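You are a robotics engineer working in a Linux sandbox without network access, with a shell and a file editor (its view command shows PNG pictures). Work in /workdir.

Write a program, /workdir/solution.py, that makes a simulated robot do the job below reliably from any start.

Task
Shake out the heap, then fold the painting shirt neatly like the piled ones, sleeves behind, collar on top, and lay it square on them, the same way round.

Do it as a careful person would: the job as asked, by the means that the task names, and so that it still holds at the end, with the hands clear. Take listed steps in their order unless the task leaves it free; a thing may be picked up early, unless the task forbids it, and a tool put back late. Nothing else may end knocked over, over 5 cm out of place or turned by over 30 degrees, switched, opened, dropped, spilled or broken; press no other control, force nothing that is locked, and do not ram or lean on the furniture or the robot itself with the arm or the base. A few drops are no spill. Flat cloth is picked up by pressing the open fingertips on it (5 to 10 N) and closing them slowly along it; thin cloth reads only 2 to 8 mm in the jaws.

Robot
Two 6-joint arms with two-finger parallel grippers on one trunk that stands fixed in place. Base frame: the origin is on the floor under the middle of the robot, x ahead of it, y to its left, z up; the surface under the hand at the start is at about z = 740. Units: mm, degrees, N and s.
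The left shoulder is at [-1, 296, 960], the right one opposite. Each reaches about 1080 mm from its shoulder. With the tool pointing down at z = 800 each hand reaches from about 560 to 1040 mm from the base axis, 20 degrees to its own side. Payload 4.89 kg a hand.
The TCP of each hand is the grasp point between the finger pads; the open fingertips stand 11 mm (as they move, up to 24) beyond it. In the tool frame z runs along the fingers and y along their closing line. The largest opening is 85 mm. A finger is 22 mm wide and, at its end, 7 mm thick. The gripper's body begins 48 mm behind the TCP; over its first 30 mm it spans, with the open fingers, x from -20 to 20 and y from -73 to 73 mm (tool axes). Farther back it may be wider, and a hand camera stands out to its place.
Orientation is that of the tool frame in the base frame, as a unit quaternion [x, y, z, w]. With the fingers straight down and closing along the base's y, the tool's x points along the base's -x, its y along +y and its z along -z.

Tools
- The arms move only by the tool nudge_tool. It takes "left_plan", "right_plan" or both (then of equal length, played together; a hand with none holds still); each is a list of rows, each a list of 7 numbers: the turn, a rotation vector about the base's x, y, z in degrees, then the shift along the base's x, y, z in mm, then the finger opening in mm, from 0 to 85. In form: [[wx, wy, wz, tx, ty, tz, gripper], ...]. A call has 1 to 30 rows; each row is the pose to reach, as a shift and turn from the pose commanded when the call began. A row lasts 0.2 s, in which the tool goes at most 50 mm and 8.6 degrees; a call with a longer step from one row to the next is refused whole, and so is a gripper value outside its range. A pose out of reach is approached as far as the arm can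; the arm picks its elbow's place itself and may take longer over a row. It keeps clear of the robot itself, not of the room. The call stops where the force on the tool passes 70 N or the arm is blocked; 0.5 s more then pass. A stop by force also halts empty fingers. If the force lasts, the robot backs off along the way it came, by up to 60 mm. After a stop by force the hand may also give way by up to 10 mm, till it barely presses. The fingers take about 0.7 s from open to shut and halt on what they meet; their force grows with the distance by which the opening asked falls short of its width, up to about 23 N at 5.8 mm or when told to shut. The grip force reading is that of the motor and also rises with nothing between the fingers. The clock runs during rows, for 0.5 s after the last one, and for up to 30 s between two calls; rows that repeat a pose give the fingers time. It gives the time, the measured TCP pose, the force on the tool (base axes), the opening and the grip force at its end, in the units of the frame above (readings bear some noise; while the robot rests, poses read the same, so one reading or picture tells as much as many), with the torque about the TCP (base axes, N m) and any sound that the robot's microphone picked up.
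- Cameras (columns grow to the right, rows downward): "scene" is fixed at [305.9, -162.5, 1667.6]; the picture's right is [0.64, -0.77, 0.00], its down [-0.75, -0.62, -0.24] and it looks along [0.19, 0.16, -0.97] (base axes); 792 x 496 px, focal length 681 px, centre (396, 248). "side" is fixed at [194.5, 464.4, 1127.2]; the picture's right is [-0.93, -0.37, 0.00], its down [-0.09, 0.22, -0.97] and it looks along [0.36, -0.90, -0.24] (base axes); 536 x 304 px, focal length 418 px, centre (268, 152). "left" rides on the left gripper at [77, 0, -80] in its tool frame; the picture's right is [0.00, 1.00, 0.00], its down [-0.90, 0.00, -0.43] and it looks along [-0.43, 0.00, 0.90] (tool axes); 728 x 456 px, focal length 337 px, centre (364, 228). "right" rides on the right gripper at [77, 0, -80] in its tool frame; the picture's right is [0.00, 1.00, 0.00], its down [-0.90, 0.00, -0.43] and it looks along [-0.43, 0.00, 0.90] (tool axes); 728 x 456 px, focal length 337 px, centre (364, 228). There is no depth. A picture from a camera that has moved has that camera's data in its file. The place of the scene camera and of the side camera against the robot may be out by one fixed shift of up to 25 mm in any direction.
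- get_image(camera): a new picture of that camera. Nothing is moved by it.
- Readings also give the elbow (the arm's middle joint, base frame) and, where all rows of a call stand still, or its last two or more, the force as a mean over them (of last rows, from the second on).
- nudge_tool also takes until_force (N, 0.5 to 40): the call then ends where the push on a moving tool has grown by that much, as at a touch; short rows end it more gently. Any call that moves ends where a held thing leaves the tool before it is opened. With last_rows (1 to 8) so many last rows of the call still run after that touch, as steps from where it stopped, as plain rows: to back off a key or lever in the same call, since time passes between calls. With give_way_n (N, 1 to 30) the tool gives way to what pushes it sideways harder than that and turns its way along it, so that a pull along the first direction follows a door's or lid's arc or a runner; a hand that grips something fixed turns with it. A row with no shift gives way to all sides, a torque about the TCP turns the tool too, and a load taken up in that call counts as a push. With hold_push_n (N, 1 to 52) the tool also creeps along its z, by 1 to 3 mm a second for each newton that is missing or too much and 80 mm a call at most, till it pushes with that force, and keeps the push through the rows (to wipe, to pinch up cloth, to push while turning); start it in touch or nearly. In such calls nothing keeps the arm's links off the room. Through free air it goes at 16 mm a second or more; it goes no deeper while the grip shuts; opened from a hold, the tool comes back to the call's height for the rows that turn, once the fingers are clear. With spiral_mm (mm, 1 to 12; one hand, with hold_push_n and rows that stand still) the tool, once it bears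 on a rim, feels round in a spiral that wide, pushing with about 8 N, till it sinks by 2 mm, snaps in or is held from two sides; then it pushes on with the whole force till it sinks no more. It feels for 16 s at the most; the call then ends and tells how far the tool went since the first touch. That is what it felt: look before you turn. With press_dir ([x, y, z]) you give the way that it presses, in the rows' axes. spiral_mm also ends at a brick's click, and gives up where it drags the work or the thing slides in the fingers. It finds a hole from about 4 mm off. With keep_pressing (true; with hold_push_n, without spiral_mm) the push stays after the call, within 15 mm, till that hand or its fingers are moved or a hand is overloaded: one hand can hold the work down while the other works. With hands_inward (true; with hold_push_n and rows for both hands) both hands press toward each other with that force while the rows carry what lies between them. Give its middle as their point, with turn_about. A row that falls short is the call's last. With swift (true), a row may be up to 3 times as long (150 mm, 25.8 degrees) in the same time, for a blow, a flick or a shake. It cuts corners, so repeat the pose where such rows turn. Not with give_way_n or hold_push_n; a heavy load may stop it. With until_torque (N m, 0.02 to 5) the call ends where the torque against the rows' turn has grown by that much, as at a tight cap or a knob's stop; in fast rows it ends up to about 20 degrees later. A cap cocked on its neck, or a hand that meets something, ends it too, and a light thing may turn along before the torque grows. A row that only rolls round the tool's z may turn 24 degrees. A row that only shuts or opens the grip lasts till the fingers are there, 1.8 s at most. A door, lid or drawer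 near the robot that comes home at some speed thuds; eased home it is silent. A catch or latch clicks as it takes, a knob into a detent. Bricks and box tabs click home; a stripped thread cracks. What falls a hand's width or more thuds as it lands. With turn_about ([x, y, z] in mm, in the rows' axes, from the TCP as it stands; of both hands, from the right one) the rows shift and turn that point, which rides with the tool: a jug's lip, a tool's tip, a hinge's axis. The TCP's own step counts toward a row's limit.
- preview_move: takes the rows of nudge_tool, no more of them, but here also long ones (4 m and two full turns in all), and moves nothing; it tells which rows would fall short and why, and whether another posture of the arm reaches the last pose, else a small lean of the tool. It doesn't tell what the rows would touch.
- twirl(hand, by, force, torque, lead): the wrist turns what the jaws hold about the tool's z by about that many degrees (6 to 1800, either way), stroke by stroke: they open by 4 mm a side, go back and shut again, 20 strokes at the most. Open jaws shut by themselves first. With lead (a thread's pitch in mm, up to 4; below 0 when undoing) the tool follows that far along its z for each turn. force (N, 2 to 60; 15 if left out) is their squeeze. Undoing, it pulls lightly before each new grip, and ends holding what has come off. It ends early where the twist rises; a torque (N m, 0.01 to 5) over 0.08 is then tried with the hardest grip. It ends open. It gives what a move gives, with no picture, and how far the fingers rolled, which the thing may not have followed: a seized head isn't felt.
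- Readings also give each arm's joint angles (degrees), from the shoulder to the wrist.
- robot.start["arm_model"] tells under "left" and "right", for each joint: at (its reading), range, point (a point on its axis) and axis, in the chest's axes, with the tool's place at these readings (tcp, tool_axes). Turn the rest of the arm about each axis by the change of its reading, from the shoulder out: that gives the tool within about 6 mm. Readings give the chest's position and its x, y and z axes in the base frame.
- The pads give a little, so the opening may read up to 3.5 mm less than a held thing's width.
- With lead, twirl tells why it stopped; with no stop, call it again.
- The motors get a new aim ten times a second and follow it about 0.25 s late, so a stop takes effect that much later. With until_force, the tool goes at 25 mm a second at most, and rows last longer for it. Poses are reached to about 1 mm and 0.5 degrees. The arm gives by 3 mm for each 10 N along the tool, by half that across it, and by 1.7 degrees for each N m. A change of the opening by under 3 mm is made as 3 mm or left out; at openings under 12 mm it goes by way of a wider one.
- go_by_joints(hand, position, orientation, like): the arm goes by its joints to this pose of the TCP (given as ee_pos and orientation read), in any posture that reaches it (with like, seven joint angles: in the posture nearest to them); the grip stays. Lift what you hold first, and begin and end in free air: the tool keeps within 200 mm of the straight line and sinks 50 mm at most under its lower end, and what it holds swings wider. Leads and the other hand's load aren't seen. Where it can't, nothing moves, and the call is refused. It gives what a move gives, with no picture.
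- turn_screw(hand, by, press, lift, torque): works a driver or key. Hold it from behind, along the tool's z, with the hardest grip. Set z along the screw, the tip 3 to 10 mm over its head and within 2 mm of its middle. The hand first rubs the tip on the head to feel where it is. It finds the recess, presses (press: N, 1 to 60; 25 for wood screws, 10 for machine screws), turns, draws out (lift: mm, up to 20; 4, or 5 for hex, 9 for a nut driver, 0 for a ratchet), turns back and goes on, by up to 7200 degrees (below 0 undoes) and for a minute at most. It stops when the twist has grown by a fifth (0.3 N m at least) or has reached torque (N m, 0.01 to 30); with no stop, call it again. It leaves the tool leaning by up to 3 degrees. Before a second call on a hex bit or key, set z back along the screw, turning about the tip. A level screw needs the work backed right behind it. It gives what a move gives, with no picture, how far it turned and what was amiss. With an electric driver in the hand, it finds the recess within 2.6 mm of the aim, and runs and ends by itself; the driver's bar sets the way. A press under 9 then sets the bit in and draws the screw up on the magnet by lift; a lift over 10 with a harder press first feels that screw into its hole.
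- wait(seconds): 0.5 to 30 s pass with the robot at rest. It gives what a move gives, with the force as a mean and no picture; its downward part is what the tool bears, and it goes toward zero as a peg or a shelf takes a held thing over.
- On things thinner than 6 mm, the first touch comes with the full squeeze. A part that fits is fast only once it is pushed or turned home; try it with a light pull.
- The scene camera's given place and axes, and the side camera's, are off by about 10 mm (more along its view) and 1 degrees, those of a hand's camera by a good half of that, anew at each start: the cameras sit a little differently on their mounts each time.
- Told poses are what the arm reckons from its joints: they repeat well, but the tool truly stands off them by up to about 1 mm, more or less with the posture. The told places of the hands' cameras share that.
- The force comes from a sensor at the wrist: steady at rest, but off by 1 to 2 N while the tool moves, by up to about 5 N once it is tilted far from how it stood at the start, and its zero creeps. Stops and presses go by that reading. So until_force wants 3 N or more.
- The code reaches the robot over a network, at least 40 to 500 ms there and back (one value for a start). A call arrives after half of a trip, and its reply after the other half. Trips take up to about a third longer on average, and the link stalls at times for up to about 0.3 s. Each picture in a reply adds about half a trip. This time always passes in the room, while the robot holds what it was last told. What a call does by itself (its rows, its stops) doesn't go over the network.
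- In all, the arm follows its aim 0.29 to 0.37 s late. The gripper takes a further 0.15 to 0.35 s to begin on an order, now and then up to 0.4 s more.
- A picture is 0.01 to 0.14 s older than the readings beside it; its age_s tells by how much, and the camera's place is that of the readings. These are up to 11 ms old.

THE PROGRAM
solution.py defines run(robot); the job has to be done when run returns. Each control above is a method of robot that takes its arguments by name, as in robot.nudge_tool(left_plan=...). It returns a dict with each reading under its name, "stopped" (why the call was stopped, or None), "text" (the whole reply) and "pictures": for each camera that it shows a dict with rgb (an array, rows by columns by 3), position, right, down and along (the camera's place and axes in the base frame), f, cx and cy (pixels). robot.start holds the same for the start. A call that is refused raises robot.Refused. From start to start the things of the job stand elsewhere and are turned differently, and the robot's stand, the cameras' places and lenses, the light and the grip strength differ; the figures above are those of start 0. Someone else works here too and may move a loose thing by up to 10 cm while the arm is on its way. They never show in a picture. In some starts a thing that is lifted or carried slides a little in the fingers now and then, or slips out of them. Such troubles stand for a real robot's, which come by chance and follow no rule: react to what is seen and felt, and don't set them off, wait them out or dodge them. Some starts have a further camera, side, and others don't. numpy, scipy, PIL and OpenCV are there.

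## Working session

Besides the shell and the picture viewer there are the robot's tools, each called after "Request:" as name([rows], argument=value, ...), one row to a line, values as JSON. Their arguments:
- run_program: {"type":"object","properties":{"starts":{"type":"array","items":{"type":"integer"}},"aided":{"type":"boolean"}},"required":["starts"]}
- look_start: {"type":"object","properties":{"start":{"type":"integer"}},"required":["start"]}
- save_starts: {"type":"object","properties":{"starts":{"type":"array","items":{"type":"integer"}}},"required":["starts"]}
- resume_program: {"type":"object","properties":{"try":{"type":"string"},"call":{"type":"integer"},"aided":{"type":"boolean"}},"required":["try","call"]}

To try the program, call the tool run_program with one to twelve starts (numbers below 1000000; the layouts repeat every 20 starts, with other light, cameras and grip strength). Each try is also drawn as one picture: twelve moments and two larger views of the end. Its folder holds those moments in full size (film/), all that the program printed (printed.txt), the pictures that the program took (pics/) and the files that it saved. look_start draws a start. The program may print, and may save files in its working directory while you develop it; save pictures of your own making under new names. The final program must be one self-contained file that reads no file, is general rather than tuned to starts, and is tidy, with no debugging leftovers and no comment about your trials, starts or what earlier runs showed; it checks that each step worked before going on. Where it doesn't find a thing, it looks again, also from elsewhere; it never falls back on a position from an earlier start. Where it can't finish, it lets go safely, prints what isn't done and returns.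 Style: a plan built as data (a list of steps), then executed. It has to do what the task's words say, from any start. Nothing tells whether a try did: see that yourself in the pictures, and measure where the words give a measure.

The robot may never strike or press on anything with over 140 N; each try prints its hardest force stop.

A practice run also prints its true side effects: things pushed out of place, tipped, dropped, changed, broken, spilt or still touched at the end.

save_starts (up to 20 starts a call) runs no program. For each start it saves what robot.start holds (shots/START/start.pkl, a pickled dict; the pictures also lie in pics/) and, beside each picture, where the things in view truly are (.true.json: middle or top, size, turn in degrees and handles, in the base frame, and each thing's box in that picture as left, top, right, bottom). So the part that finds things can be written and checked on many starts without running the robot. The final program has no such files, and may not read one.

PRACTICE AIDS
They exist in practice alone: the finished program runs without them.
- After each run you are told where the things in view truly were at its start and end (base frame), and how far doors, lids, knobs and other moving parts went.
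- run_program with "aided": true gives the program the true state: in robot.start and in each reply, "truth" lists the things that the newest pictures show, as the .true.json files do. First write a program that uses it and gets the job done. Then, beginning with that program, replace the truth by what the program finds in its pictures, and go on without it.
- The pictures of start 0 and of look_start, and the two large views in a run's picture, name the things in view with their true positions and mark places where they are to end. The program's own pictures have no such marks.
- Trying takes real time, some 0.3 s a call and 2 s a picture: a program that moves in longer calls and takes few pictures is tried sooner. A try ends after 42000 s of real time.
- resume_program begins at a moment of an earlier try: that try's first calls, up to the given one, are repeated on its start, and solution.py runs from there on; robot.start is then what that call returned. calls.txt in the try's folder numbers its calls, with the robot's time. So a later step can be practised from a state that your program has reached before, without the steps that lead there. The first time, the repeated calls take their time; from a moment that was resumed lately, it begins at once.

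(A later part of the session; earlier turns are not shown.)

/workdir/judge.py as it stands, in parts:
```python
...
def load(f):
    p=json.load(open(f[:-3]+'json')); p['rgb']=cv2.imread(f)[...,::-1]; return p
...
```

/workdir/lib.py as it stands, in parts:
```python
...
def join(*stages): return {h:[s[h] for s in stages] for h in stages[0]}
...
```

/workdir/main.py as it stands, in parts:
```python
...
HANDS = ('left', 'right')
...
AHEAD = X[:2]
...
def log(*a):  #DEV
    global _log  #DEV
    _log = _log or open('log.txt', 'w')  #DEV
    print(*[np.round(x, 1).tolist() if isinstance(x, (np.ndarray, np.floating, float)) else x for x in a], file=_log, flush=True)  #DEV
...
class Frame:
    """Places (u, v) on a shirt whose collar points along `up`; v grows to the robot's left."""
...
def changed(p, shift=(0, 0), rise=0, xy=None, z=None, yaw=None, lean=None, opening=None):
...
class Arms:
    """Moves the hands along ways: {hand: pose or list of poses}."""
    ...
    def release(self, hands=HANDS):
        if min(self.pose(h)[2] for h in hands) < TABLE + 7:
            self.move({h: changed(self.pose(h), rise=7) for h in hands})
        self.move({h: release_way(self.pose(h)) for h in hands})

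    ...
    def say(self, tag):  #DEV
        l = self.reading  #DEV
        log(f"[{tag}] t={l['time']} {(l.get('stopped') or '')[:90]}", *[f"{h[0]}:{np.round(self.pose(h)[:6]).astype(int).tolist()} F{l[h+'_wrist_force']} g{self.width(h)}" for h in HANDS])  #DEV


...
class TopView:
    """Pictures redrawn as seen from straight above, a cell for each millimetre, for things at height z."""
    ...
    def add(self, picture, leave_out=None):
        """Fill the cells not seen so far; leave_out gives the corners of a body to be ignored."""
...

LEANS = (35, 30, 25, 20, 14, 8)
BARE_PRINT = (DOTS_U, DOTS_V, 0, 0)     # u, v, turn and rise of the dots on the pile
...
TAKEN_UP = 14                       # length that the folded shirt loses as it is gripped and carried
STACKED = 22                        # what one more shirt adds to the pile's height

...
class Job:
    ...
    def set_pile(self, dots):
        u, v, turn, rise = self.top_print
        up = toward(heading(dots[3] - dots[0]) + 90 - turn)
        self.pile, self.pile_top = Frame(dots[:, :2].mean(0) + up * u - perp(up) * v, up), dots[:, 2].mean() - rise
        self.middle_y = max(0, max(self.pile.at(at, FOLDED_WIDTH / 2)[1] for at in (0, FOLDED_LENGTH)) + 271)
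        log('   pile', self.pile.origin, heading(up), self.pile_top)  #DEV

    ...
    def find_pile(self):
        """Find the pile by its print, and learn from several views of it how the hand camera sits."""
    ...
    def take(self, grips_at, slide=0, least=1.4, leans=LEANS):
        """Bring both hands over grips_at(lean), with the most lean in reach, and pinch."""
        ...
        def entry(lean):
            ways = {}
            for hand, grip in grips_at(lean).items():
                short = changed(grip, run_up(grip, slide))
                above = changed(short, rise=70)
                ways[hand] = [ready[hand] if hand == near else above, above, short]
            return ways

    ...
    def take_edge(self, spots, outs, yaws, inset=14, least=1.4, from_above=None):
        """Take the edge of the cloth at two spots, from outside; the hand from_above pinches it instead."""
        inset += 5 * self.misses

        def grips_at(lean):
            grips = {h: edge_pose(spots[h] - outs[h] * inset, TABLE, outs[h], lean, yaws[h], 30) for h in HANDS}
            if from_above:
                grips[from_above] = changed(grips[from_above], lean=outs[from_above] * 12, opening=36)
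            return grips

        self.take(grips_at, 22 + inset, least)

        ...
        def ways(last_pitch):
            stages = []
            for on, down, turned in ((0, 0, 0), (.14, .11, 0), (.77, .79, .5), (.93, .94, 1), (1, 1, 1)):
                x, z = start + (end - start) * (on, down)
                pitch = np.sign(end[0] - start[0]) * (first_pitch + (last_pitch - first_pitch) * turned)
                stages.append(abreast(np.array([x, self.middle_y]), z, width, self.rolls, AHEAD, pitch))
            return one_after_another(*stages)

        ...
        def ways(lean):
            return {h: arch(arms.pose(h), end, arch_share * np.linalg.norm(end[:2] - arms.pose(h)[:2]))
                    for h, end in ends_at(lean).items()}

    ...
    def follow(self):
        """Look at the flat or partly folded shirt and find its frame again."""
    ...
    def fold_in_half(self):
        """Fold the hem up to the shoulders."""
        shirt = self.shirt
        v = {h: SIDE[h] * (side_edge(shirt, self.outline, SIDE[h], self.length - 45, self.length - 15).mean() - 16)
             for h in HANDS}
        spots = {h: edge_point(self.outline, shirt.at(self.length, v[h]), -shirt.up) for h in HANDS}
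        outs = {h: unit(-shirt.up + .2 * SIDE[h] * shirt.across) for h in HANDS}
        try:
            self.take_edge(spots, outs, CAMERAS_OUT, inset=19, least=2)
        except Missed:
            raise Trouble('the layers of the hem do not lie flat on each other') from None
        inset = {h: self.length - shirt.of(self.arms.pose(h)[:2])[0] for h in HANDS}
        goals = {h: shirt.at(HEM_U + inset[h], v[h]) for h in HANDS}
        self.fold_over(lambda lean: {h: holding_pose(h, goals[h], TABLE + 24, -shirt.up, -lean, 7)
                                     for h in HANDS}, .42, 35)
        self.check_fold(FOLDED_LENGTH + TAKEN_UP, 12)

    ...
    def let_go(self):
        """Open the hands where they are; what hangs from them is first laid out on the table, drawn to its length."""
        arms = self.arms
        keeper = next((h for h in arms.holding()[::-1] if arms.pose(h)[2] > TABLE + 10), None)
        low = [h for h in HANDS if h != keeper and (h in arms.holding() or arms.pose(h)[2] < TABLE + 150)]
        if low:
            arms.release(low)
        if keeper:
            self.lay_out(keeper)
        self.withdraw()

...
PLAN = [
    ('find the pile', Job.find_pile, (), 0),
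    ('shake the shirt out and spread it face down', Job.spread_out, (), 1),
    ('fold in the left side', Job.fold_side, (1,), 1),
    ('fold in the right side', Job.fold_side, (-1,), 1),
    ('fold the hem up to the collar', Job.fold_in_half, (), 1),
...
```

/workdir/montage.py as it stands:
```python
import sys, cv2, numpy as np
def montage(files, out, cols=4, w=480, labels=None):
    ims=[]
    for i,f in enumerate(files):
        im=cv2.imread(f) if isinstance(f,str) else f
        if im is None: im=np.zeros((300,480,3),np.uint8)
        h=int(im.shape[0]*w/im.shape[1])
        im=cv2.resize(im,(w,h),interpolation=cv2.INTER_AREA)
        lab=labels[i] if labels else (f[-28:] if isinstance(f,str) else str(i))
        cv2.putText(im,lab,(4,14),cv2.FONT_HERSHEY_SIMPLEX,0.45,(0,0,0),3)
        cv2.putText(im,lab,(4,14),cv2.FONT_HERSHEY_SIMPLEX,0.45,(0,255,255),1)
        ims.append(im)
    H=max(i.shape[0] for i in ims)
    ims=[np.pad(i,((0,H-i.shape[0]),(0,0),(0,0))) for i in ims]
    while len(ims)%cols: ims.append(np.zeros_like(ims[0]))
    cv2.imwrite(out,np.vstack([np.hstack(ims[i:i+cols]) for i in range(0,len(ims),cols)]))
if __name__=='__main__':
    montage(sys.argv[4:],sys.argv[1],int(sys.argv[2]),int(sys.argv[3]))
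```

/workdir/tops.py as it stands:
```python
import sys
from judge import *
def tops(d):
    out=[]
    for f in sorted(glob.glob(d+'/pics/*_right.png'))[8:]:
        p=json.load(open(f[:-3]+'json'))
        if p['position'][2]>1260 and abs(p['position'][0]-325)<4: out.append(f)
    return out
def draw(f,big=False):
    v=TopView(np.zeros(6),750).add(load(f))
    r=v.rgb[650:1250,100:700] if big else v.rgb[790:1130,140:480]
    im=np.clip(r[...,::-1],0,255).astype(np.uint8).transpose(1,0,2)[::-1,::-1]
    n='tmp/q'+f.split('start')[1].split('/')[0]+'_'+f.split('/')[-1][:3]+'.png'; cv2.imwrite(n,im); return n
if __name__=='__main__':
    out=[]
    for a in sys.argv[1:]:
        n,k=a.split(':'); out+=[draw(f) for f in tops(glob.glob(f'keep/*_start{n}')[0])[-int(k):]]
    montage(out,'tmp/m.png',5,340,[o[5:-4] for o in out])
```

View /workdir/tmp/m.png

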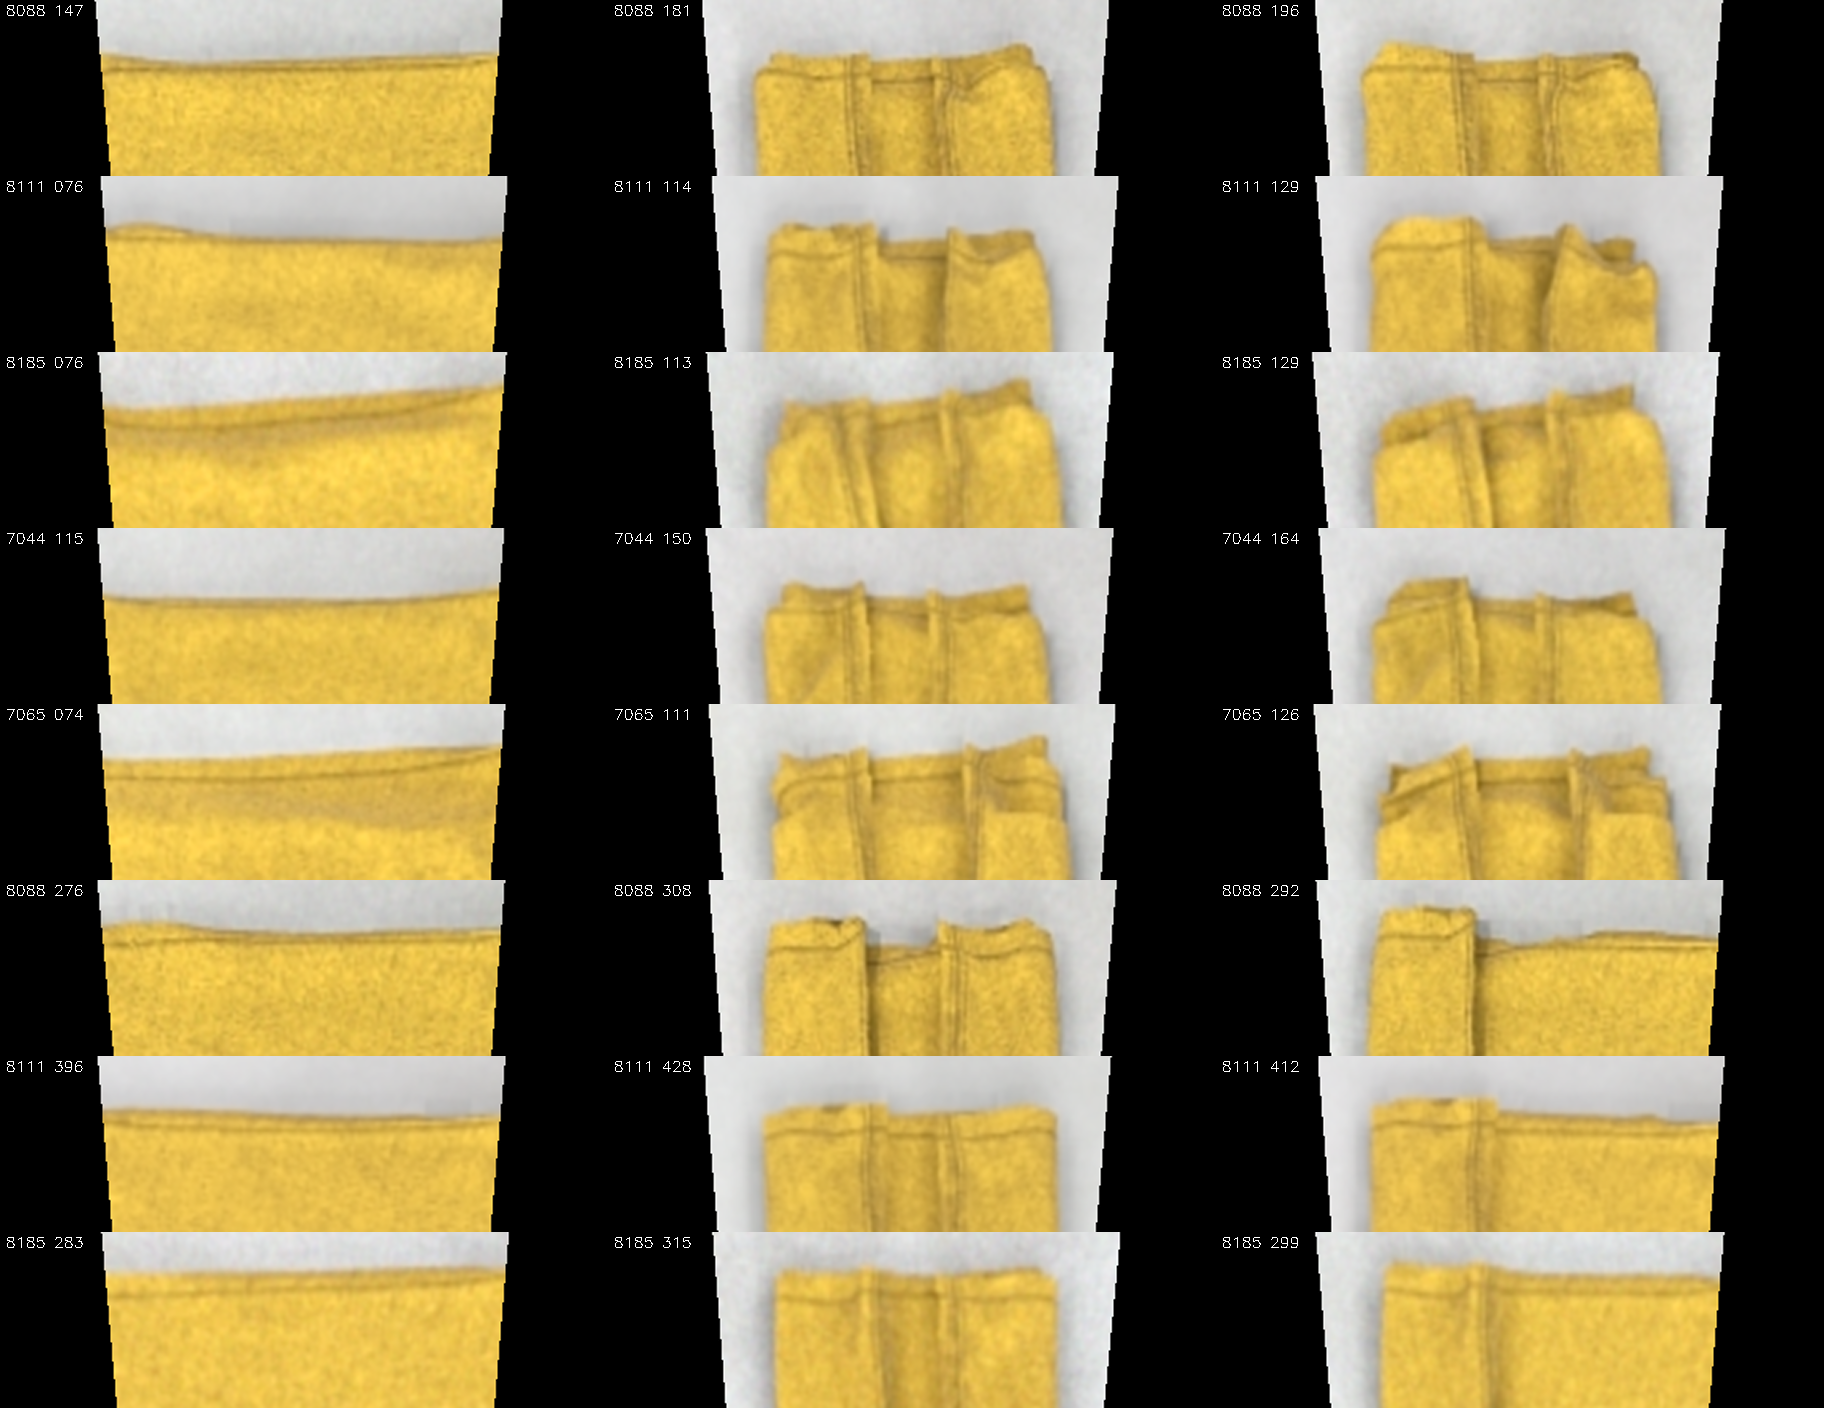

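```bash
cd /workdir && python3 - <<'E'
s=open('main.py').read()
def rep(a,b):
    global s
    assert s.count(a)==1,(a,s.count(a))
    s=s.replace(a,b)
rep("""                ways[hand] = [ready[hand] if hand == near else above, above, short]
""","""                ways[hand] = [ready[hand] if hand == near else above, above, short, changed(above, AHEAD * SLACK)]
""")
rep("""        self.take(grips_at, 22 + inset, least)""","""        self.take(grips_at, 36 + 5 * self.misses, least)""")
rep("""STACKED = 22 ""","""SLACK = 6                           # reach that is left unused, since a straight elbow sticks
STACKED = 22 """)
rep("""        if low:
            arms.release(low)
""","""        if low:
            with suppress(Trouble):     # a stretched arm cannot draw back outward, but it can withdraw
                arms.release(low)
""")
open('main.py','w').write(s)
E
grep -v '#DEV' main.py > tmp/final.py; diff solution_040.py tmp/final.py; awk 'length>120' tmp/final.py; sed -n 1115,1155p main.py
cat main.py > solution.py; cat >> solution.py <<'E'


_fly = Arms.fly
def fly(self, **ways):
    _fly(self, **ways)
    log('   elbows', [self.reading[h + '_joint angles'][3] for h in HANDS])
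Arms.fly = fly


def run(robot):
    job = Job(robot); arms = job.arms
    job.let_go(); arms.say('let go')
    job.find_pile()
    job.shirt = Frame(np.array([300., 0]), -AHEAD)
    job.follow()
    for name, action, arguments, _ in PLAN[4:]:
        log('==', name)
        action(job, *arguments)
E
```

```text
529a530
> SLACK = 6                           # reach that is left unused, since a straight elbow sticks
654c655
<                 ways[hand] = [ready[hand] if hand == near else above, above, short]
---
>                 ways[hand] = [ready[hand] if hand == near else above, above, short, changed(above, AHEAD * SLACK)]
672c673
<         self.take(grips_at, 22 + inset, least)
---
>         self.take(grips_at, 36 + 5 * self.misses, least)
1011c1012,1013
<             arms.release(low)
---
>             with suppress(Trouble):     # a stretched arm cannot draw back outward, but it can withdraw
>                 arms.release(low)
    ('have the pile in reach of both hands', Job.bring_pile_in_reach, (), 5),
    ('lay the shirt on the pile', Job.stack, (), 1),
    ('check that it lies square', Job.check_stack, (), 1),
    ('have the pile back in its place', Job.put_pile_back, (), 8),
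    ('clear the hands', Job.clear_hands, (), 9),
]
ATTEMPTS = 20
TIME_LIMIT = 2200


def run(robot):
    job, step, remedy = Job(robot), 0, None
    for _ in range(ATTEMPTS):
        try:
            if remedy:
                remedy()
            for step, (name, action, arguments, _) in enumerate(PLAN[step:], step):
                log('==', name, job.arms.reading['time'])  #DEV
                if step == 2 and getattr(job, 'faulted', False) and job.n in STOP_AFTER: return  #DEV
                action(job, *arguments)
            return
        except (Trouble, robot.Refused) as trouble:
            name, _, _, again_from = PLAN[step]
            failure = f'{name} ({trouble})'
            log('TROUBLE', failure)  #DEV
            if isinstance(trouble, robot.Refused): import traceback; log(traceback.format_exc())  #DEV
            if isinstance(trouble, Missed) and job.misses < 2:
                remedy = job.try_again
            else:
                step, remedy = again_from, job.start_over if again_from == 1 else job.let_go
        if job.arms.reading['time'] > TIME_LIMIT:
            break
    for action in (job.let_go, job.put_pile_back, job.clear_hands):
        with suppress(Trouble, robot.Refused):
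            action()
    print(f'Not done: {failure}')
STOP_AFTER = ()  #DEV
TIME_LIMIT = 700  #DEV
```

Request:
resume_program(try="040_start8164", call=115, aided=false)

```text
start 8164: the program crashed; ended at 217 s after 34 calls; force stops 0; side effects: shirt is still touched; picture: runs/042_start8164/film.png
truly, at the start (base frame, mm): yellow painting shirt middle [417.0, -129.0, 772.0], its own corners (two of the hem, then the upper outer ends) [[496.0, -124.0, 741.0], [424.0, -133.0, 741.0], [368.0, -31.0, 741.0], [472.0, -206.0, 741.0]], the middle of its top edge [333.0, -107.0, 745.0], 20% lying open; folded painting shirt middle [355.0, -460.0, 771.0], turned -85.0 degrees; folded painting shirt middle [367.0, -452.0, 750.0], turned -87.0 degrees
truly, at the end (base frame, mm): yellow painting shirt middle [499.0, 1.0, 748.0], its own corners (two of the hem, then the upper outer ends) [[716.0, 41.0, 760.0], [708.0, -25.0, 755.0], [426.0, -43.0, 758.0], [429.0, 37.0, 752.0]], the middle of its top edge [303.0, -11.0, 744.0], 51% lying open
Traceback (most recent call last):
  File "solution.py", line 1170, in run
    action(job, *arguments)
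    ~~~~~~^^^^^^^^^^^^^^^^^
  File "solution.py", line 898, in fold_in_half
    raise Trouble('the layers of the hem do not lie flat on each other') from None
<run_path>.Trouble: the layers of the hem do not lie flat on each other
```

```bash
cd /workdir && cp tmp/final.py solution.py; cat runs/042_start8164/log.txt | cut -c1-260; ls runs/042_start8164
```

```text
[SHORT] t=181.6  l:[765, 94, 791, -76, 34, 8] F[1.1, 0.2, 0.8] g24.2 r:[751, -68, 810, 82, 34, -5] F[-0.2, -1.6, 4.3] g24.6
[764.5, 93.8, 874.1, -75.9, 20.4, 8.5, 24.0] , -0.185]
left_wrist_force: [1.1, 0.2, 0.8]
left_moment: [0.0, 0.08, -0.01]
left_grip_width: 24.2
left_gripper_force: 0.0
left_joint angles: [10.2, 76.9, 0.0, 12.2, 56.7, 76.4, -69.6]
left_elbow: [466.1, 340.1, 1055.8]
right_ee_pos: [764.3, -69.9, 830.0]
right_orientation: [-0.625, 0.723, 0.226, -0.191]
right_wrist_force: [-0.2, -1.6, 4.3]
right_moment: [0.12, -0.33, -0.11]
right_grip_width: 24.6
right_gripper_force: 0.0
right_joint angles: [12.9, 80.2, 0.0, 2.2, 50.0, 77.9, -72.4]
right_elbow: [467.0, -319.9, 1032.1]
right hand out of reach, approached as far as the arm can: row 4 (row 4: joint 3 at its end (1 is at the shoulder); short by 21.0 mm and 0.0 degrees)
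left joints allow a turn about the tool's z of: [100.0, -240.0]
right joints allow a turn about the tool's z of: [240.0, -100.0]
chest position: [0.0, 0.1, 960.1]
chest axes: [[1.0, 0.0, 0.0], [0.0, 1.0, 0.0], [0.0, 0.0, 1.0]]
   elbows [124.9, 111.3]
[let go] t=185.2  l:[431, 370, 980, 0, 0, 0] F[-0.1, 0.2, -0.2] g85.0 r:[450, -200, 1020, 0, 0, 0] F[-0.3, 0.2, -0.2] g85.0
   elbows [125.0, 88.6]
   elbows [125.0, 108.4]
   elbows [125.0, 123.4]
   elbows [124.9, 130.0]
   elbows [124.9, 140.3]
   elbows [124.9, 110.5]
   elbows [124.9, 125.4]
   elbows [124.9, 108.5]
   elbows [124.9, 98.0]
   mount 7 [-2.87, 1.37, -2.14, -0.41, 0.08, 0.35] [[309.2, -422.1, 776.8], [312.1, -448.7, 774.9], [314.9, -475.3, 773.8], [317.5, -501.9, 775.8]] 0.1
   pile [464.3, -448.4] 5.9 775.3
   elbows [124.9, 77.8]
   frame [291.0, -11.0] -177.3 428.7
== fold the hem up to the collar
   elbows [116.6, 116.2]
   preview right hand would fall short: row 4 (row 4: joint 3 at its end (1 is at the shoulder); short by 12.0 mm and 0.0 degrees; no clear posture reaches the l
   choice 30
   elbows [37.5, 26.3]
[pinched] t=217.0  l:[704, 79, 746, -76, 29, 8] F[-0.1, -1.3, 6.2] g3.5 r:[712, -60, 749, 81, 30, -5] F[0.3, -1.0, 5.4] g1.6
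calls.txt
film
film.png
log.txt
pics
printed.txt
solution.py
top01.jpg
```

```bash
cd /workdir && python3 - <<'E'
import glob,re
for f in sorted(glob.glob('/workdir/*/03*/log.txt'))+sorted(glob.glob('/workdir/*/029*/log.txt')):
    L=open(f).read().splitlines(); step=None
    for i,l in enumerate(L):
        if l.startswith('=='): step=' '.join(l.split()[1:-1])
        if l.startswith('[pinched]') and step and 'hem up' in step: print(f.split('/')[-2],l[18:])
E
cat > t_h3.py <<'E'
from tops import *
r=[]
for f in ['keep/040_start8164/pics/101_right.png','keep/040_start8164/pics/120_right.png','keep/040_start8164/pics/135_right.png']:
    v=TopView(np.array([-2.87,1.37,-2.14,-.41,.08,.35]),748).add(load(f))
    im=np.clip(v.rgb[760:1140,545:655,::-1]*1.15,0,255).astype(np.uint8).transpose(1,0,2)[::-1,::-1]
    r.append(cv2.resize(im,None,fx=2,fy=2,interpolation=cv2.INTER_CUBIC))
cv2.imwrite('tmp/m.png',np.vstack(r))
E
python3 t_h3.py
```

```text
030_start241  l:[710, 77, 745, -77, 34, 8] F[0.2, 0.4, 6.3] g3.6 r:[711, -75, 743, 80, 35, -6] F[-1.7, 0.4, 9.6] g2.0
030_start43  l:[707, 66, 745, -81, 34, 6] F[-1.7, 1.8, 7.4] g2.8 r:[702, -76, 745, 77, 34, -8] F[-1.0, -1.0, 7.1] g2.8
030_start44  l:[712, 77, 748, -78, 34, 7] F[0.2, 0.8, 6.3] g3.0 r:[714, -76, 744, 80, 34, -7] F[-0.5, -0.3, 5.8] g3.0
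030_start46  l:[710, 77, 746, -77, 35, 8] F[-1.1, -1.7, 6.6] g3.2 r:[712, -71, 745, 80, 34, -6] F[2.0, 1.3, 6.8] g3.2
030_start47  l:[708, 67, 746, -78, 34, 8] F[0.4, -2.3, 6.2] g3.6 r:[714, -79, 746, 80, 35, -7] F[-0.3, -1.3, 5.5] g3.2
030_start48  l:[707, 75, 747, -77, 34, 8] F[-0.1, 0.7, 6.5] g3.2 r:[713, -74, 747, 80, 35, -6] F[-0.4, -0.1, 7.7] g2.8
030_start49  l:[709, 73, 746, -79, 34, 7] F[-0.7, 0.6, 6.3] g3.6 r:[711, -69, 746, 78, 35, -8] F[0.3, 0.5, 5.8] g2.9
030_start52  l:[716, 84, 745, -76, 34, 9] F[-0.5, 0.8, 7.1] g2.9 r:[720, -70, 745, 82, 35, -5] F[-0.8, 0.2, 6.3] g3.2
030_start54  l:[713, 91, 744, -79, 34, 7] F[-0.7, -1.2, 6.5] g2.3 r:[714, -59, 744, 79, 35, -7] F[0.1, -0.3, 6.7] g2.3
030_start62  l:[712, 72, 745, -78, 34, 8] F[-1.3, -1.7, 6.8] g2.3 r:[712, -74, 747, 79, 35, -7] F[-0.1, -0.2, 5.7] g2.9
030_start62  l:[711, 76, 745, -77, 34, 8] F[-1.3, 0.2, 6.4] g3.6 r:[708, -73, 747, 80, 35, -7] F[0.6, 0.1, 5.8] g4.0
030_start93  l:[710, 77, 745, -77, 34, 8] F[-0.6, -0.3, 6.4] g2.8 r:[712, -75, 744, 81, 35, -6] F[-0.5, 0.0, 6.4] g2.0
030_start95  l:[696, 74, 745, -76, 34, 9] F[-3.8, -0.8, 6.6] g2.5 r:[708, -71, 745, 82, 35, -5] F[-1.3, 0.5, 7.3] g1.5
030_start95  l:[689, 74, 744, -76, 34, 9] F[-4.2, 0.4, 8.1] g3.2 r:[700, -71, 746, 81, 35, -6] F[-1.2, 2.0, 7.0] g2.9
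031_start34  l:[695, 90, 746, -76, 34, 9] F[1.3, -1.2, 5.9] g4.0 r:[696, -51, 744, 82, 35, -5] F[-1.5, -0.5, 7.8] g4.3
031_start51  l:[700, 71, 745, -78, 34, 7] F[0.0, -0.8, 5.2] g4.8 r:[702, -70, 746, 79, 35, -7] F[-0.8, 1.1, 5.6] g4.4
031_start51  l:[691, 76, 746, -74, 34, 10] F[-0.7, 0.5, 6.7] g3.7 r:[702, -72, 747, 83, 35, -4] F[-0.4, 0.5, 5.5] g4.4
031_start53  l:[698, 69, 744, -78, 35, 7] F[-2.8, -2.6, 7.6] g3.2 r:[706, -77, 745, 79, 35, -6] F[-1.4, -1.0, 7.2] g3.6
031_start53  l:[705, 80, 744, -79, 34, 7] F[-1.8, -1.0, 7.8] g4.0 r:[712, -64, 745, 78, 34, -7] F[-1.7, -1.1, 5.9] g3.6
031_start60  l:[704, 71, 747, -77, 34, 8] F[-0.3, -0.3, 7.1] g4.4 r:[702, -69, 745, 80, 35, -7] F[-1.0, -0.8, 6.6] g4.4
031_start67  l:[704, 74, 745, -76, 34, 8] F[1.3, -0.3, 7.3] g2.7 r:[709, -76, 748, 81, 35, -5] F[0.2, 1.2, 5.7] g2.7
031_start70  l:[707, 72, 747, -75, 29, 8] F[-1.6, -0.8, 5.8] g4.3 r:[715, -69, 746, 82, 30, -4] F[-0.5, -1.4, 5.7] g4.1
031_start72  l:[710, 66, 750, -77, 35, 8] F[-1.2, -0.4, 5.3] g3.1 r:[714, -77, 744, 81, 35, -6] F[-2.4, 2.1, 7.1] g3.7
031_start72  l:[700, 73, 748, -77, 34, 8] F[-1.0, -0.9, 5.7] g3.7 r:[705, -74, 744, 80, 35, -6] F[-1.2, 3.3, 7.5] g3.7
031_start74  l:[700, 84, 745, -78, 35, 7] F[-1.3, 1.3, 7.3] g3.9 r:[708, -58, 746, 80, 34, -6] F[1.3, -0.1, 6.2] g3.6
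031_start78  l:[702, 71, 744, -78, 34, 7] F[-1.2, -0.1, 5.3] g4.1 r:[702, -70, 746, 79, 34, -7] F[-1.4, -0.9, 7.0] g4.1
031_start79  l:[706, 72, 746, -77, 34, 8] F[-0.7, -0.6, 7.0] g2.9 r:[709, -67, 745, 80, 35, -6] F[-2.8, 0.2, 6.3] g2.9
031_start79  l:[703, 72, 746, -78, 34, 7] F[-1.5, 0.1, 7.2] g3.2 r:[705, -72, 744, 80, 34, -6] F[-2.4, -1.0, 7.7] g3.2
031_start85  l:[708, 74, 744, -80, 35, 6] F[-2.0, -3.3, 7.7] g3.5 r:[708, -76, 744, 78, 35, -7] F[-1.5, 0.6, 7.3] g3.5
031_start85  l:[700, 67, 745, -76, 34, 8] F[-1.4, -2.5, 6.7] g3.9 r:[705, -73, 745, 80, 35, -6] F[-0.9, 0.2, 6.0] g3.5
031_start96  l:[701, 69, 745, -78, 34, 8] F[-0.7, -0.2, 6.0] g3.6 r:[703, -70, 746, 80, 35, -7] F[-2.3, 2.4, 7.4] g4.3
029_start20  l:[713, 71, 747, -79, 35, 7] F[2.8, -0.5, 5.6] g3.7 r:[717, -78, 746, 79, 35, -7] F[-1.6, 0.5, 8.3] g3.1
029_start31  l:[705, 71, 747, -74, 34, 9] F[-1.5, 0.1, 5.7] g3.1 r:[713, -81, 745, 83, 35, -4] F[-1.7, 0.2, 6.5] g3.1
029_start42  l:[710, 69, 745, -77, 34, 8] F[-1.2, 2.1, 6.6] g3.2 r:[711, -79, 744, 80, 35, -6] F[0.8, -0.6, 6.6] g2.8
029_start50  l:[714, 73, 745, -79, 34, 7] F[-1.0, 0.2, 7.3] g2.7 r:[716, -73, 744, 78, 34, -7] F[0.0, -0.3, 6.5] g2.7
029_start58  l:[702, 85, 748, -78, 34, 7] F[-0.7, -1.2, 5.5] g3.6 r:[703, -67, 745, 79, 35, -7] F[-0.4, 0.7, 6.3] g4.0
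029_start59  l:[701, 68, 747, -77, 34, 8] F[2.7, -0.5, 6.4] g4.0 r:[707, -80, 746, 80, 35, -6] F[-0.5, 0.0, 5.8] g3.2
029_start65  l:[707, 67, 747, -79, 35, 7] F[-1.1, -1.3, 5.7] g4.3 r:[714, -76, 745, 79, 34, -7] F[0.7, -0.9, 6.2] g3.2
029_start69  l:[713, 73, 746, -78, 34, 7] F[-1.3, 0.2, 6.5] g3.3 r:[717, -81, 745, 79, 34, -7] F[1.6, 0.7, 6.2] g1.9
029_start69  l:[706, 79, 746, -78, 34, 7] F[-0.2, 0.7, 6.7] g3.3 r:[708, -77, 745, 79, 34, -7] F[1.7, 0.1, 7.0] g2.2
029_start73  l:[704, 77, 745, -77, 34, 8] F[-1.8, -1.7, 6.0] g3.2 r:[715, -73, 744, 81, 35, -5] F[-1.1, -0.6, 6.8] g2.0
029_start76  l:[713, 72, 746, -78, 34, 7] F[-1.0, 0.5, 5.9] g2.9 r:[716, -77, 746, 79, 35, -7] F[-2.4, 0.7, 6.9] g2.9
029_start87  l:[701, 80, 745, -75, 34, 9] F[0.4, 0.5, 5.9] g3.2 r:[709, -68, 744, 82, 35, -5] F[0.3, -0.8, 7.2] g3.2
029_start97  l:[712, 71, 747, -79, 35, 7] F[-2.2, 0.8, 6.1] g2.5 r:[713, -77, 746, 78, 34, -7] F[-2.4, 0.7, 5.7] g2.5
```

View /workdir/tmp/m.png

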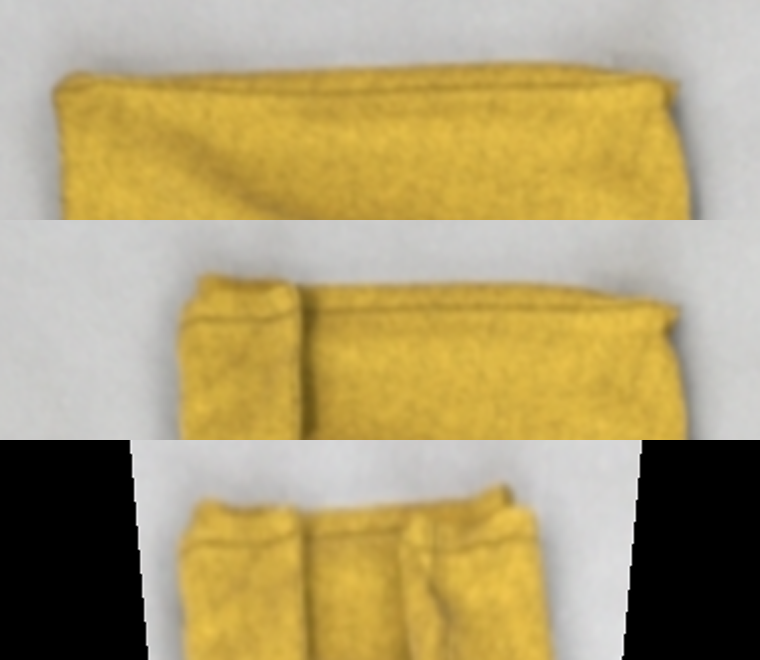

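View /workdir/runs/042_start8164/film.png

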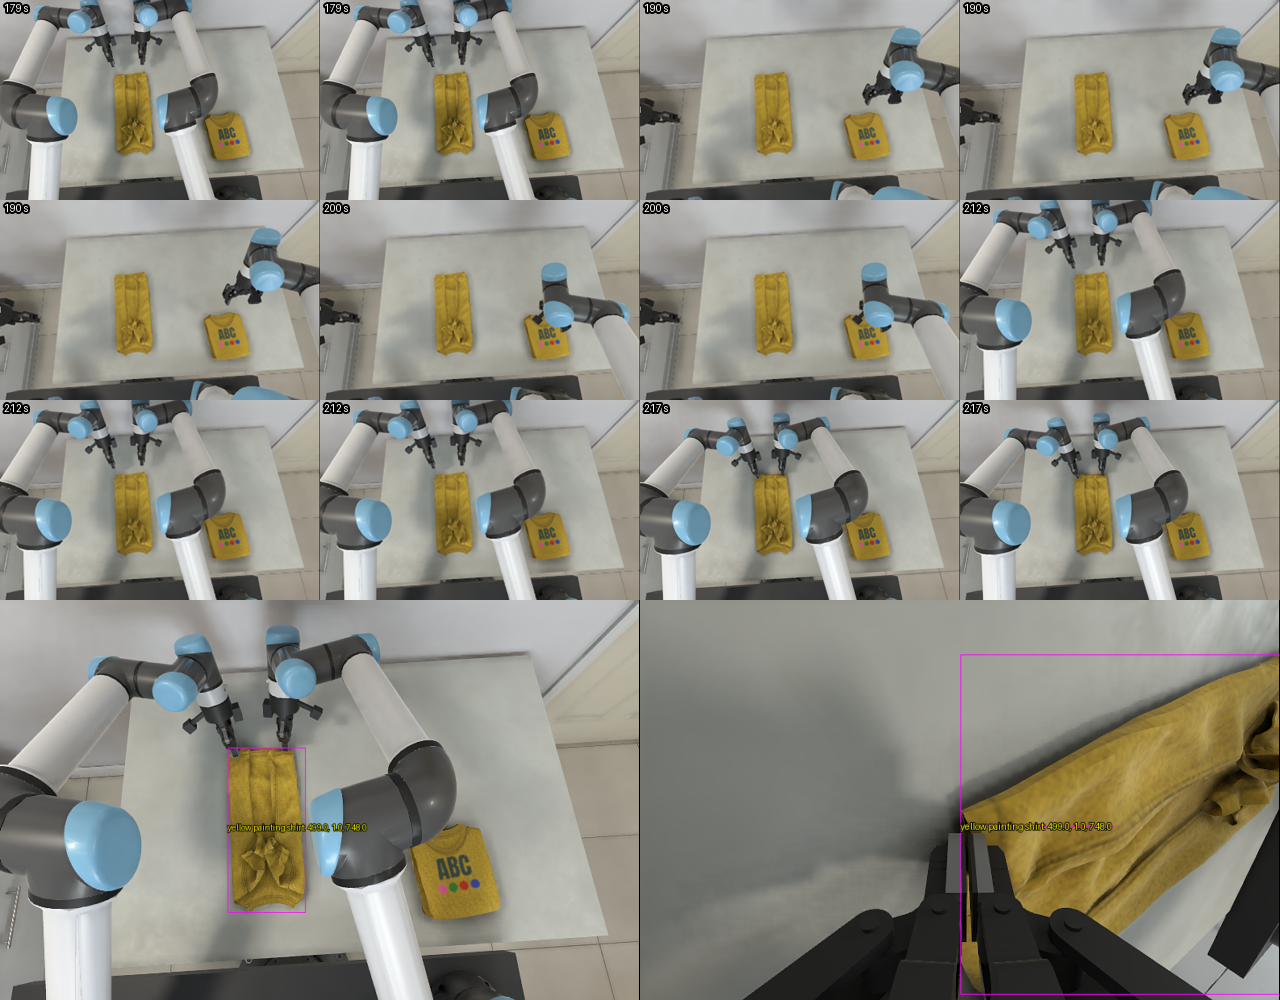

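```bash
cd /workdir && python3 - <<'E'
s=open('main.py').read()
def rep(a,b):
    global s
    assert s.count(a)==1,(a,s.count(a))
    s=s.replace(a,b)
rep("self.take(grips_at, 36 + 5 * self.misses, least)","self.take(grips_at, 20 + inset, least)")
rep("LEANS = (35, 30, 25, 20, 14, 8)","LEANS = (35, 33, 30, 25, 20, 14, 8)")
open('main.py','w').write(s)
E
grep -v '#DEV' main.py > tmp/final.py
cat > tmp/stub.py <<'E'


_fly = Arms.fly
def fly(self, **ways):
    _fly(self, **ways)
    log('   elbows', [self.reading[h + '_joint angles'][3] for h in HANDS])
Arms.fly = fly


def run(robot):
    job = Job(robot); arms = job.arms
    job.let_go(); arms.say('let go')
    job.mount = np.array([-2.87, 1.37, -2.14, -0.41, 0.08, 0.35])
    job.set_pile(np.array([[309.2, -422.1, 776.8], [312.1, -448.7, 774.9], [314.9, -475.3, 773.8], [317.5, -501.9, 775.8]]))
    job.shirt = Frame(np.array([300., 0]), -AHEAD)
    job.follow()
    try:
        for name, action, arguments, _ in PLAN[4:]:
            log('==', name)
            action(job, *arguments)
    except Trouble as t:
        log('TROUBLE', t)
E
sed 's/inset=19, least=2/inset=28, least=2/' main.py > solution.py; cat tmp/stub.py >> solution.py
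```

```text
(no output)
```

Request:
resume_program(try="040_start8164", call=115, aided=false)

```text
start 8164: the program ran to its end; ended at 243 s after 37 calls; force stops 0; side effects: none; picture: runs/043_start8164/film.png
truly, at the start (base frame, mm): yellow painting shirt middle [417.0, -129.0, 772.0], its own corners (two of the hem, then the upper outer ends) [[496.0, -124.0, 741.0], [424.0, -133.0, 741.0], [368.0, -31.0, 741.0], [472.0, -206.0, 741.0]], the middle of its top edge [333.0, -107.0, 745.0], 20% lying open; folded painting shirt middle [355.0, -460.0, 771.0], turned -85.0 degrees; folded painting shirt middle [367.0, -452.0, 750.0], turned -87.0 degrees
truly, at the end (base frame, mm): yellow painting shirt middle [345.0, -460.0, 795.0], its own corners (two of the hem, then the upper outer ends) [[440.0, -405.0, 792.0], [436.0, -496.0, 794.0], [350.0, -504.0, 797.0], [336.0, -422.0, 799.0]], the middle of its top edge [454.0, -450.0, 783.0], 28% lying open; folded painting shirt middle [361.0, -460.0, 771.0], turned -84.0 degrees; folded painting shirt middle [373.0, -452.0, 750.0], turned -87.0 degrees
```

```bash
cd /workdir && cp tmp/final.py solution.py; tail -n +22 runs/043_start8164/log.txt | cut -c1-260; ls runs/043_start8164; python3 - <<'E'
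import glob
from montage import montage
fs=sorted(glob.glob('/workdir/runs/043_start8164/*.jpg'))
montage(fs,'/workdir/tmp/m.png',3,600,[f.split('/')[-1] for f in fs])
E
```

```text
   elbows [124.9, 111.3]
[let go] t=185.2  l:[431, 370, 980, 0, 0, 0] F[-0.1, 0.2, -0.2] g85.0 r:[450, -200, 1020, 0, 0, 0] F[-0.3, 0.2, -0.2] g85.0
   pile [464.3, -448.3] 5.9 775.3
   elbows [125.0, 77.7]
   frame [291.1, -10.8] -177.3 429.2
== fold the hem up to the collar
   elbows [116.5, 116.5]
   preview right hand would fall short: row 4 (row 4: joint 3 at its end (1 is at the shoulder); short by 24.0 mm and 0.0 degrees; no clear posture reaches the l
   choice 33
   elbows [31.0, 16.3]
[pinched] t=197.8  l:[696, 76, 746, -76, 32, 8] F[-0.3, 0.4, 7.1] g3.9 r:[702, -59, 750, 82, 33, -5] F[0.6, -1.5, 6.0] g3.9
   choice 35
[folded] t=201.8  l:[349, 66, 763, -89, -36, 6] F[-1.1, 0.8, -0.8] g3.1 r:[356, -82, 764, 95, -34, -9] F[1.1, 2.8, -1.3] g3.5
   elbows [125.2, 111.4]
   elbows [125.2, 78.0]
   frame [287.1, -12.9] -176.8 234.3
   edges [[92, 93, 94, 95, 96, 97], [91, 92, 95, 98, 96, 96]]
== have the pile in reach of both hands
   elbows [125.2, 99.5]
   pile [464.3, -448.5] 6.0 775.3
   choice (0, (58, 42, 20))
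== lay the shirt on the pile
   elbows [116.4, 116.5]
   choice 35
   elbows [148.7, 153.7]
[pinched] t=220.6  l:[350, 68, 747, -98, -35, 5] F[-0.3, 0.7, 7.4] g9.0 r:[358, -85, 745, 105, -34, -9] F[2.0, 2.9, 6.2] g5.9
[taut] t=225.4  l:[499, 86, 981, -87, 0, 10] F[-0.8, -1.7, -1.0] g7.0 r:[508, -87, 980, 93, 1, -10] F[0.6, 2.7, 0.2] g4.3
   preview left hand would fall short: row 3 (row 3: the arm would meet the other arm; short by 6.0 mm and 0.0 degrees; no clear posture reaches the last pose fr
   choice ((58, 42, 20), 0.04)
[laid] t=234.4  l:[411, -372, 795, -76, 38, 26] F[-0.9, 0.3, 4.4] g7.0 r:[428, -533, 794, 92, 43, -7] F[-1.2, -1.4, 8.5] g4.3
   elbows [124.8, 109.5]
== check that it lies square
   elbows [124.8, 99.6]
   stacked [140.8, 0.6, 0.6, 22.0] [1.2, 219.6, -96.2, 95.8]
   collar 76.0
== have the pile back in its place
== clear the hands
   elbows [124.9, 122.8]
calls.txt
film
film.png
final1.jpg
log.txt
pics
printed.txt
solution.py
top01.jpg
top02.jpg
```

View /workdir/tmp/m.png

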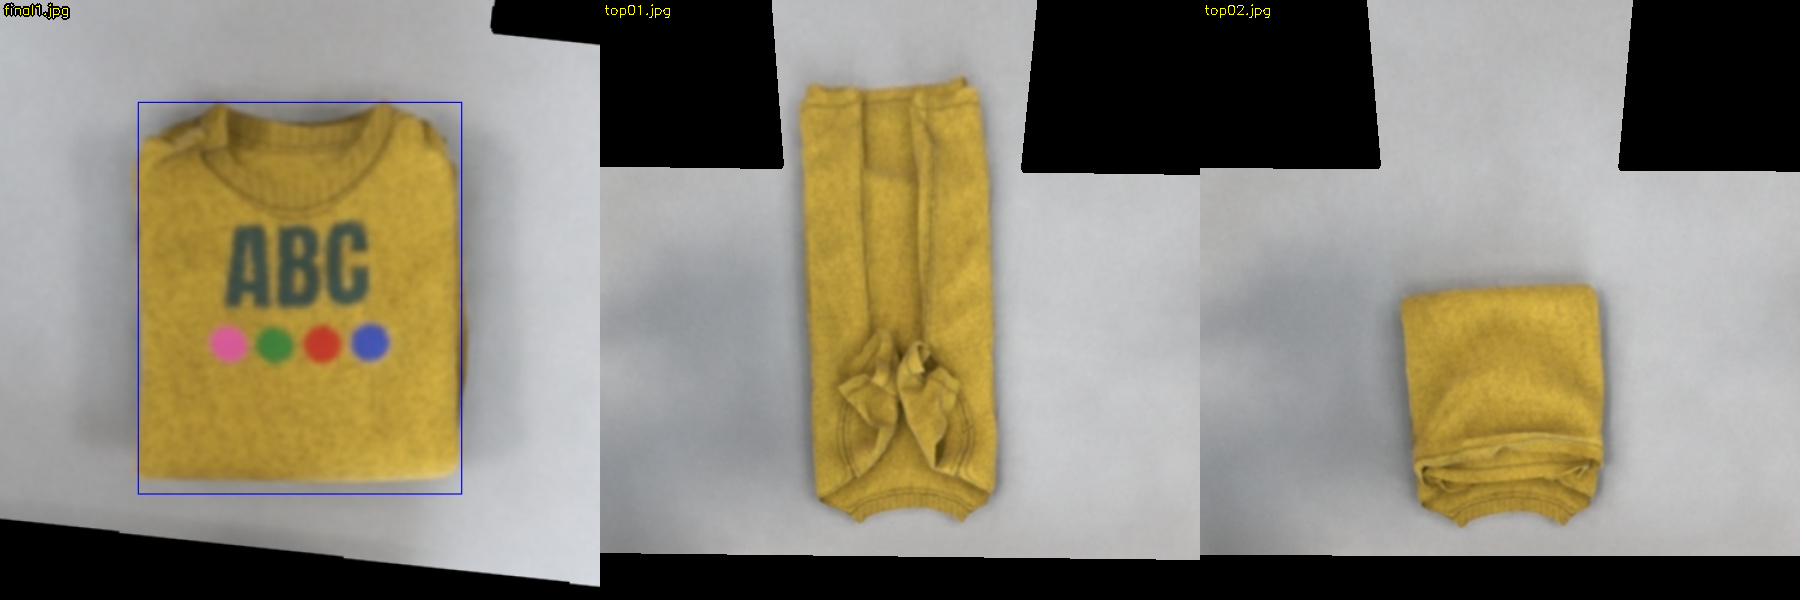

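```bash
cd /workdir && grep -v '#DEV' main.py > tmp/final.py && cp tmp/final.py solution.py && diff solution_040.py solution.py; grep -c '^def run(' solution.py; awk 'length>120' solution.py; python3 -m pyflakes solution.py 2>/dev/null; python3 -c "import runpy;runpy.run_path('solution.py')"
```

```text
524c524
< LEANS = (35, 30, 25, 20, 14, 8)
---
> LEANS = (35, 33, 30, 25, 20, 14, 8)
529a530
> SLACK = 6                           # reach that is left unused, since a straight elbow sticks
654c655
<                 ways[hand] = [ready[hand] if hand == near else above, above, short]
---
>                 ways[hand] = [ready[hand] if hand == near else above, above, short, changed(above, AHEAD * SLACK)]
672c673
<         self.take(grips_at, 22 + inset, least)
---
>         self.take(grips_at, 20 + inset, least)
1011c1012,1013
<             arms.release(low)
---
>             with suppress(Trouble):     # a stretched arm cannot draw back outward, but it can withdraw
>                 arms.release(low)
1
```

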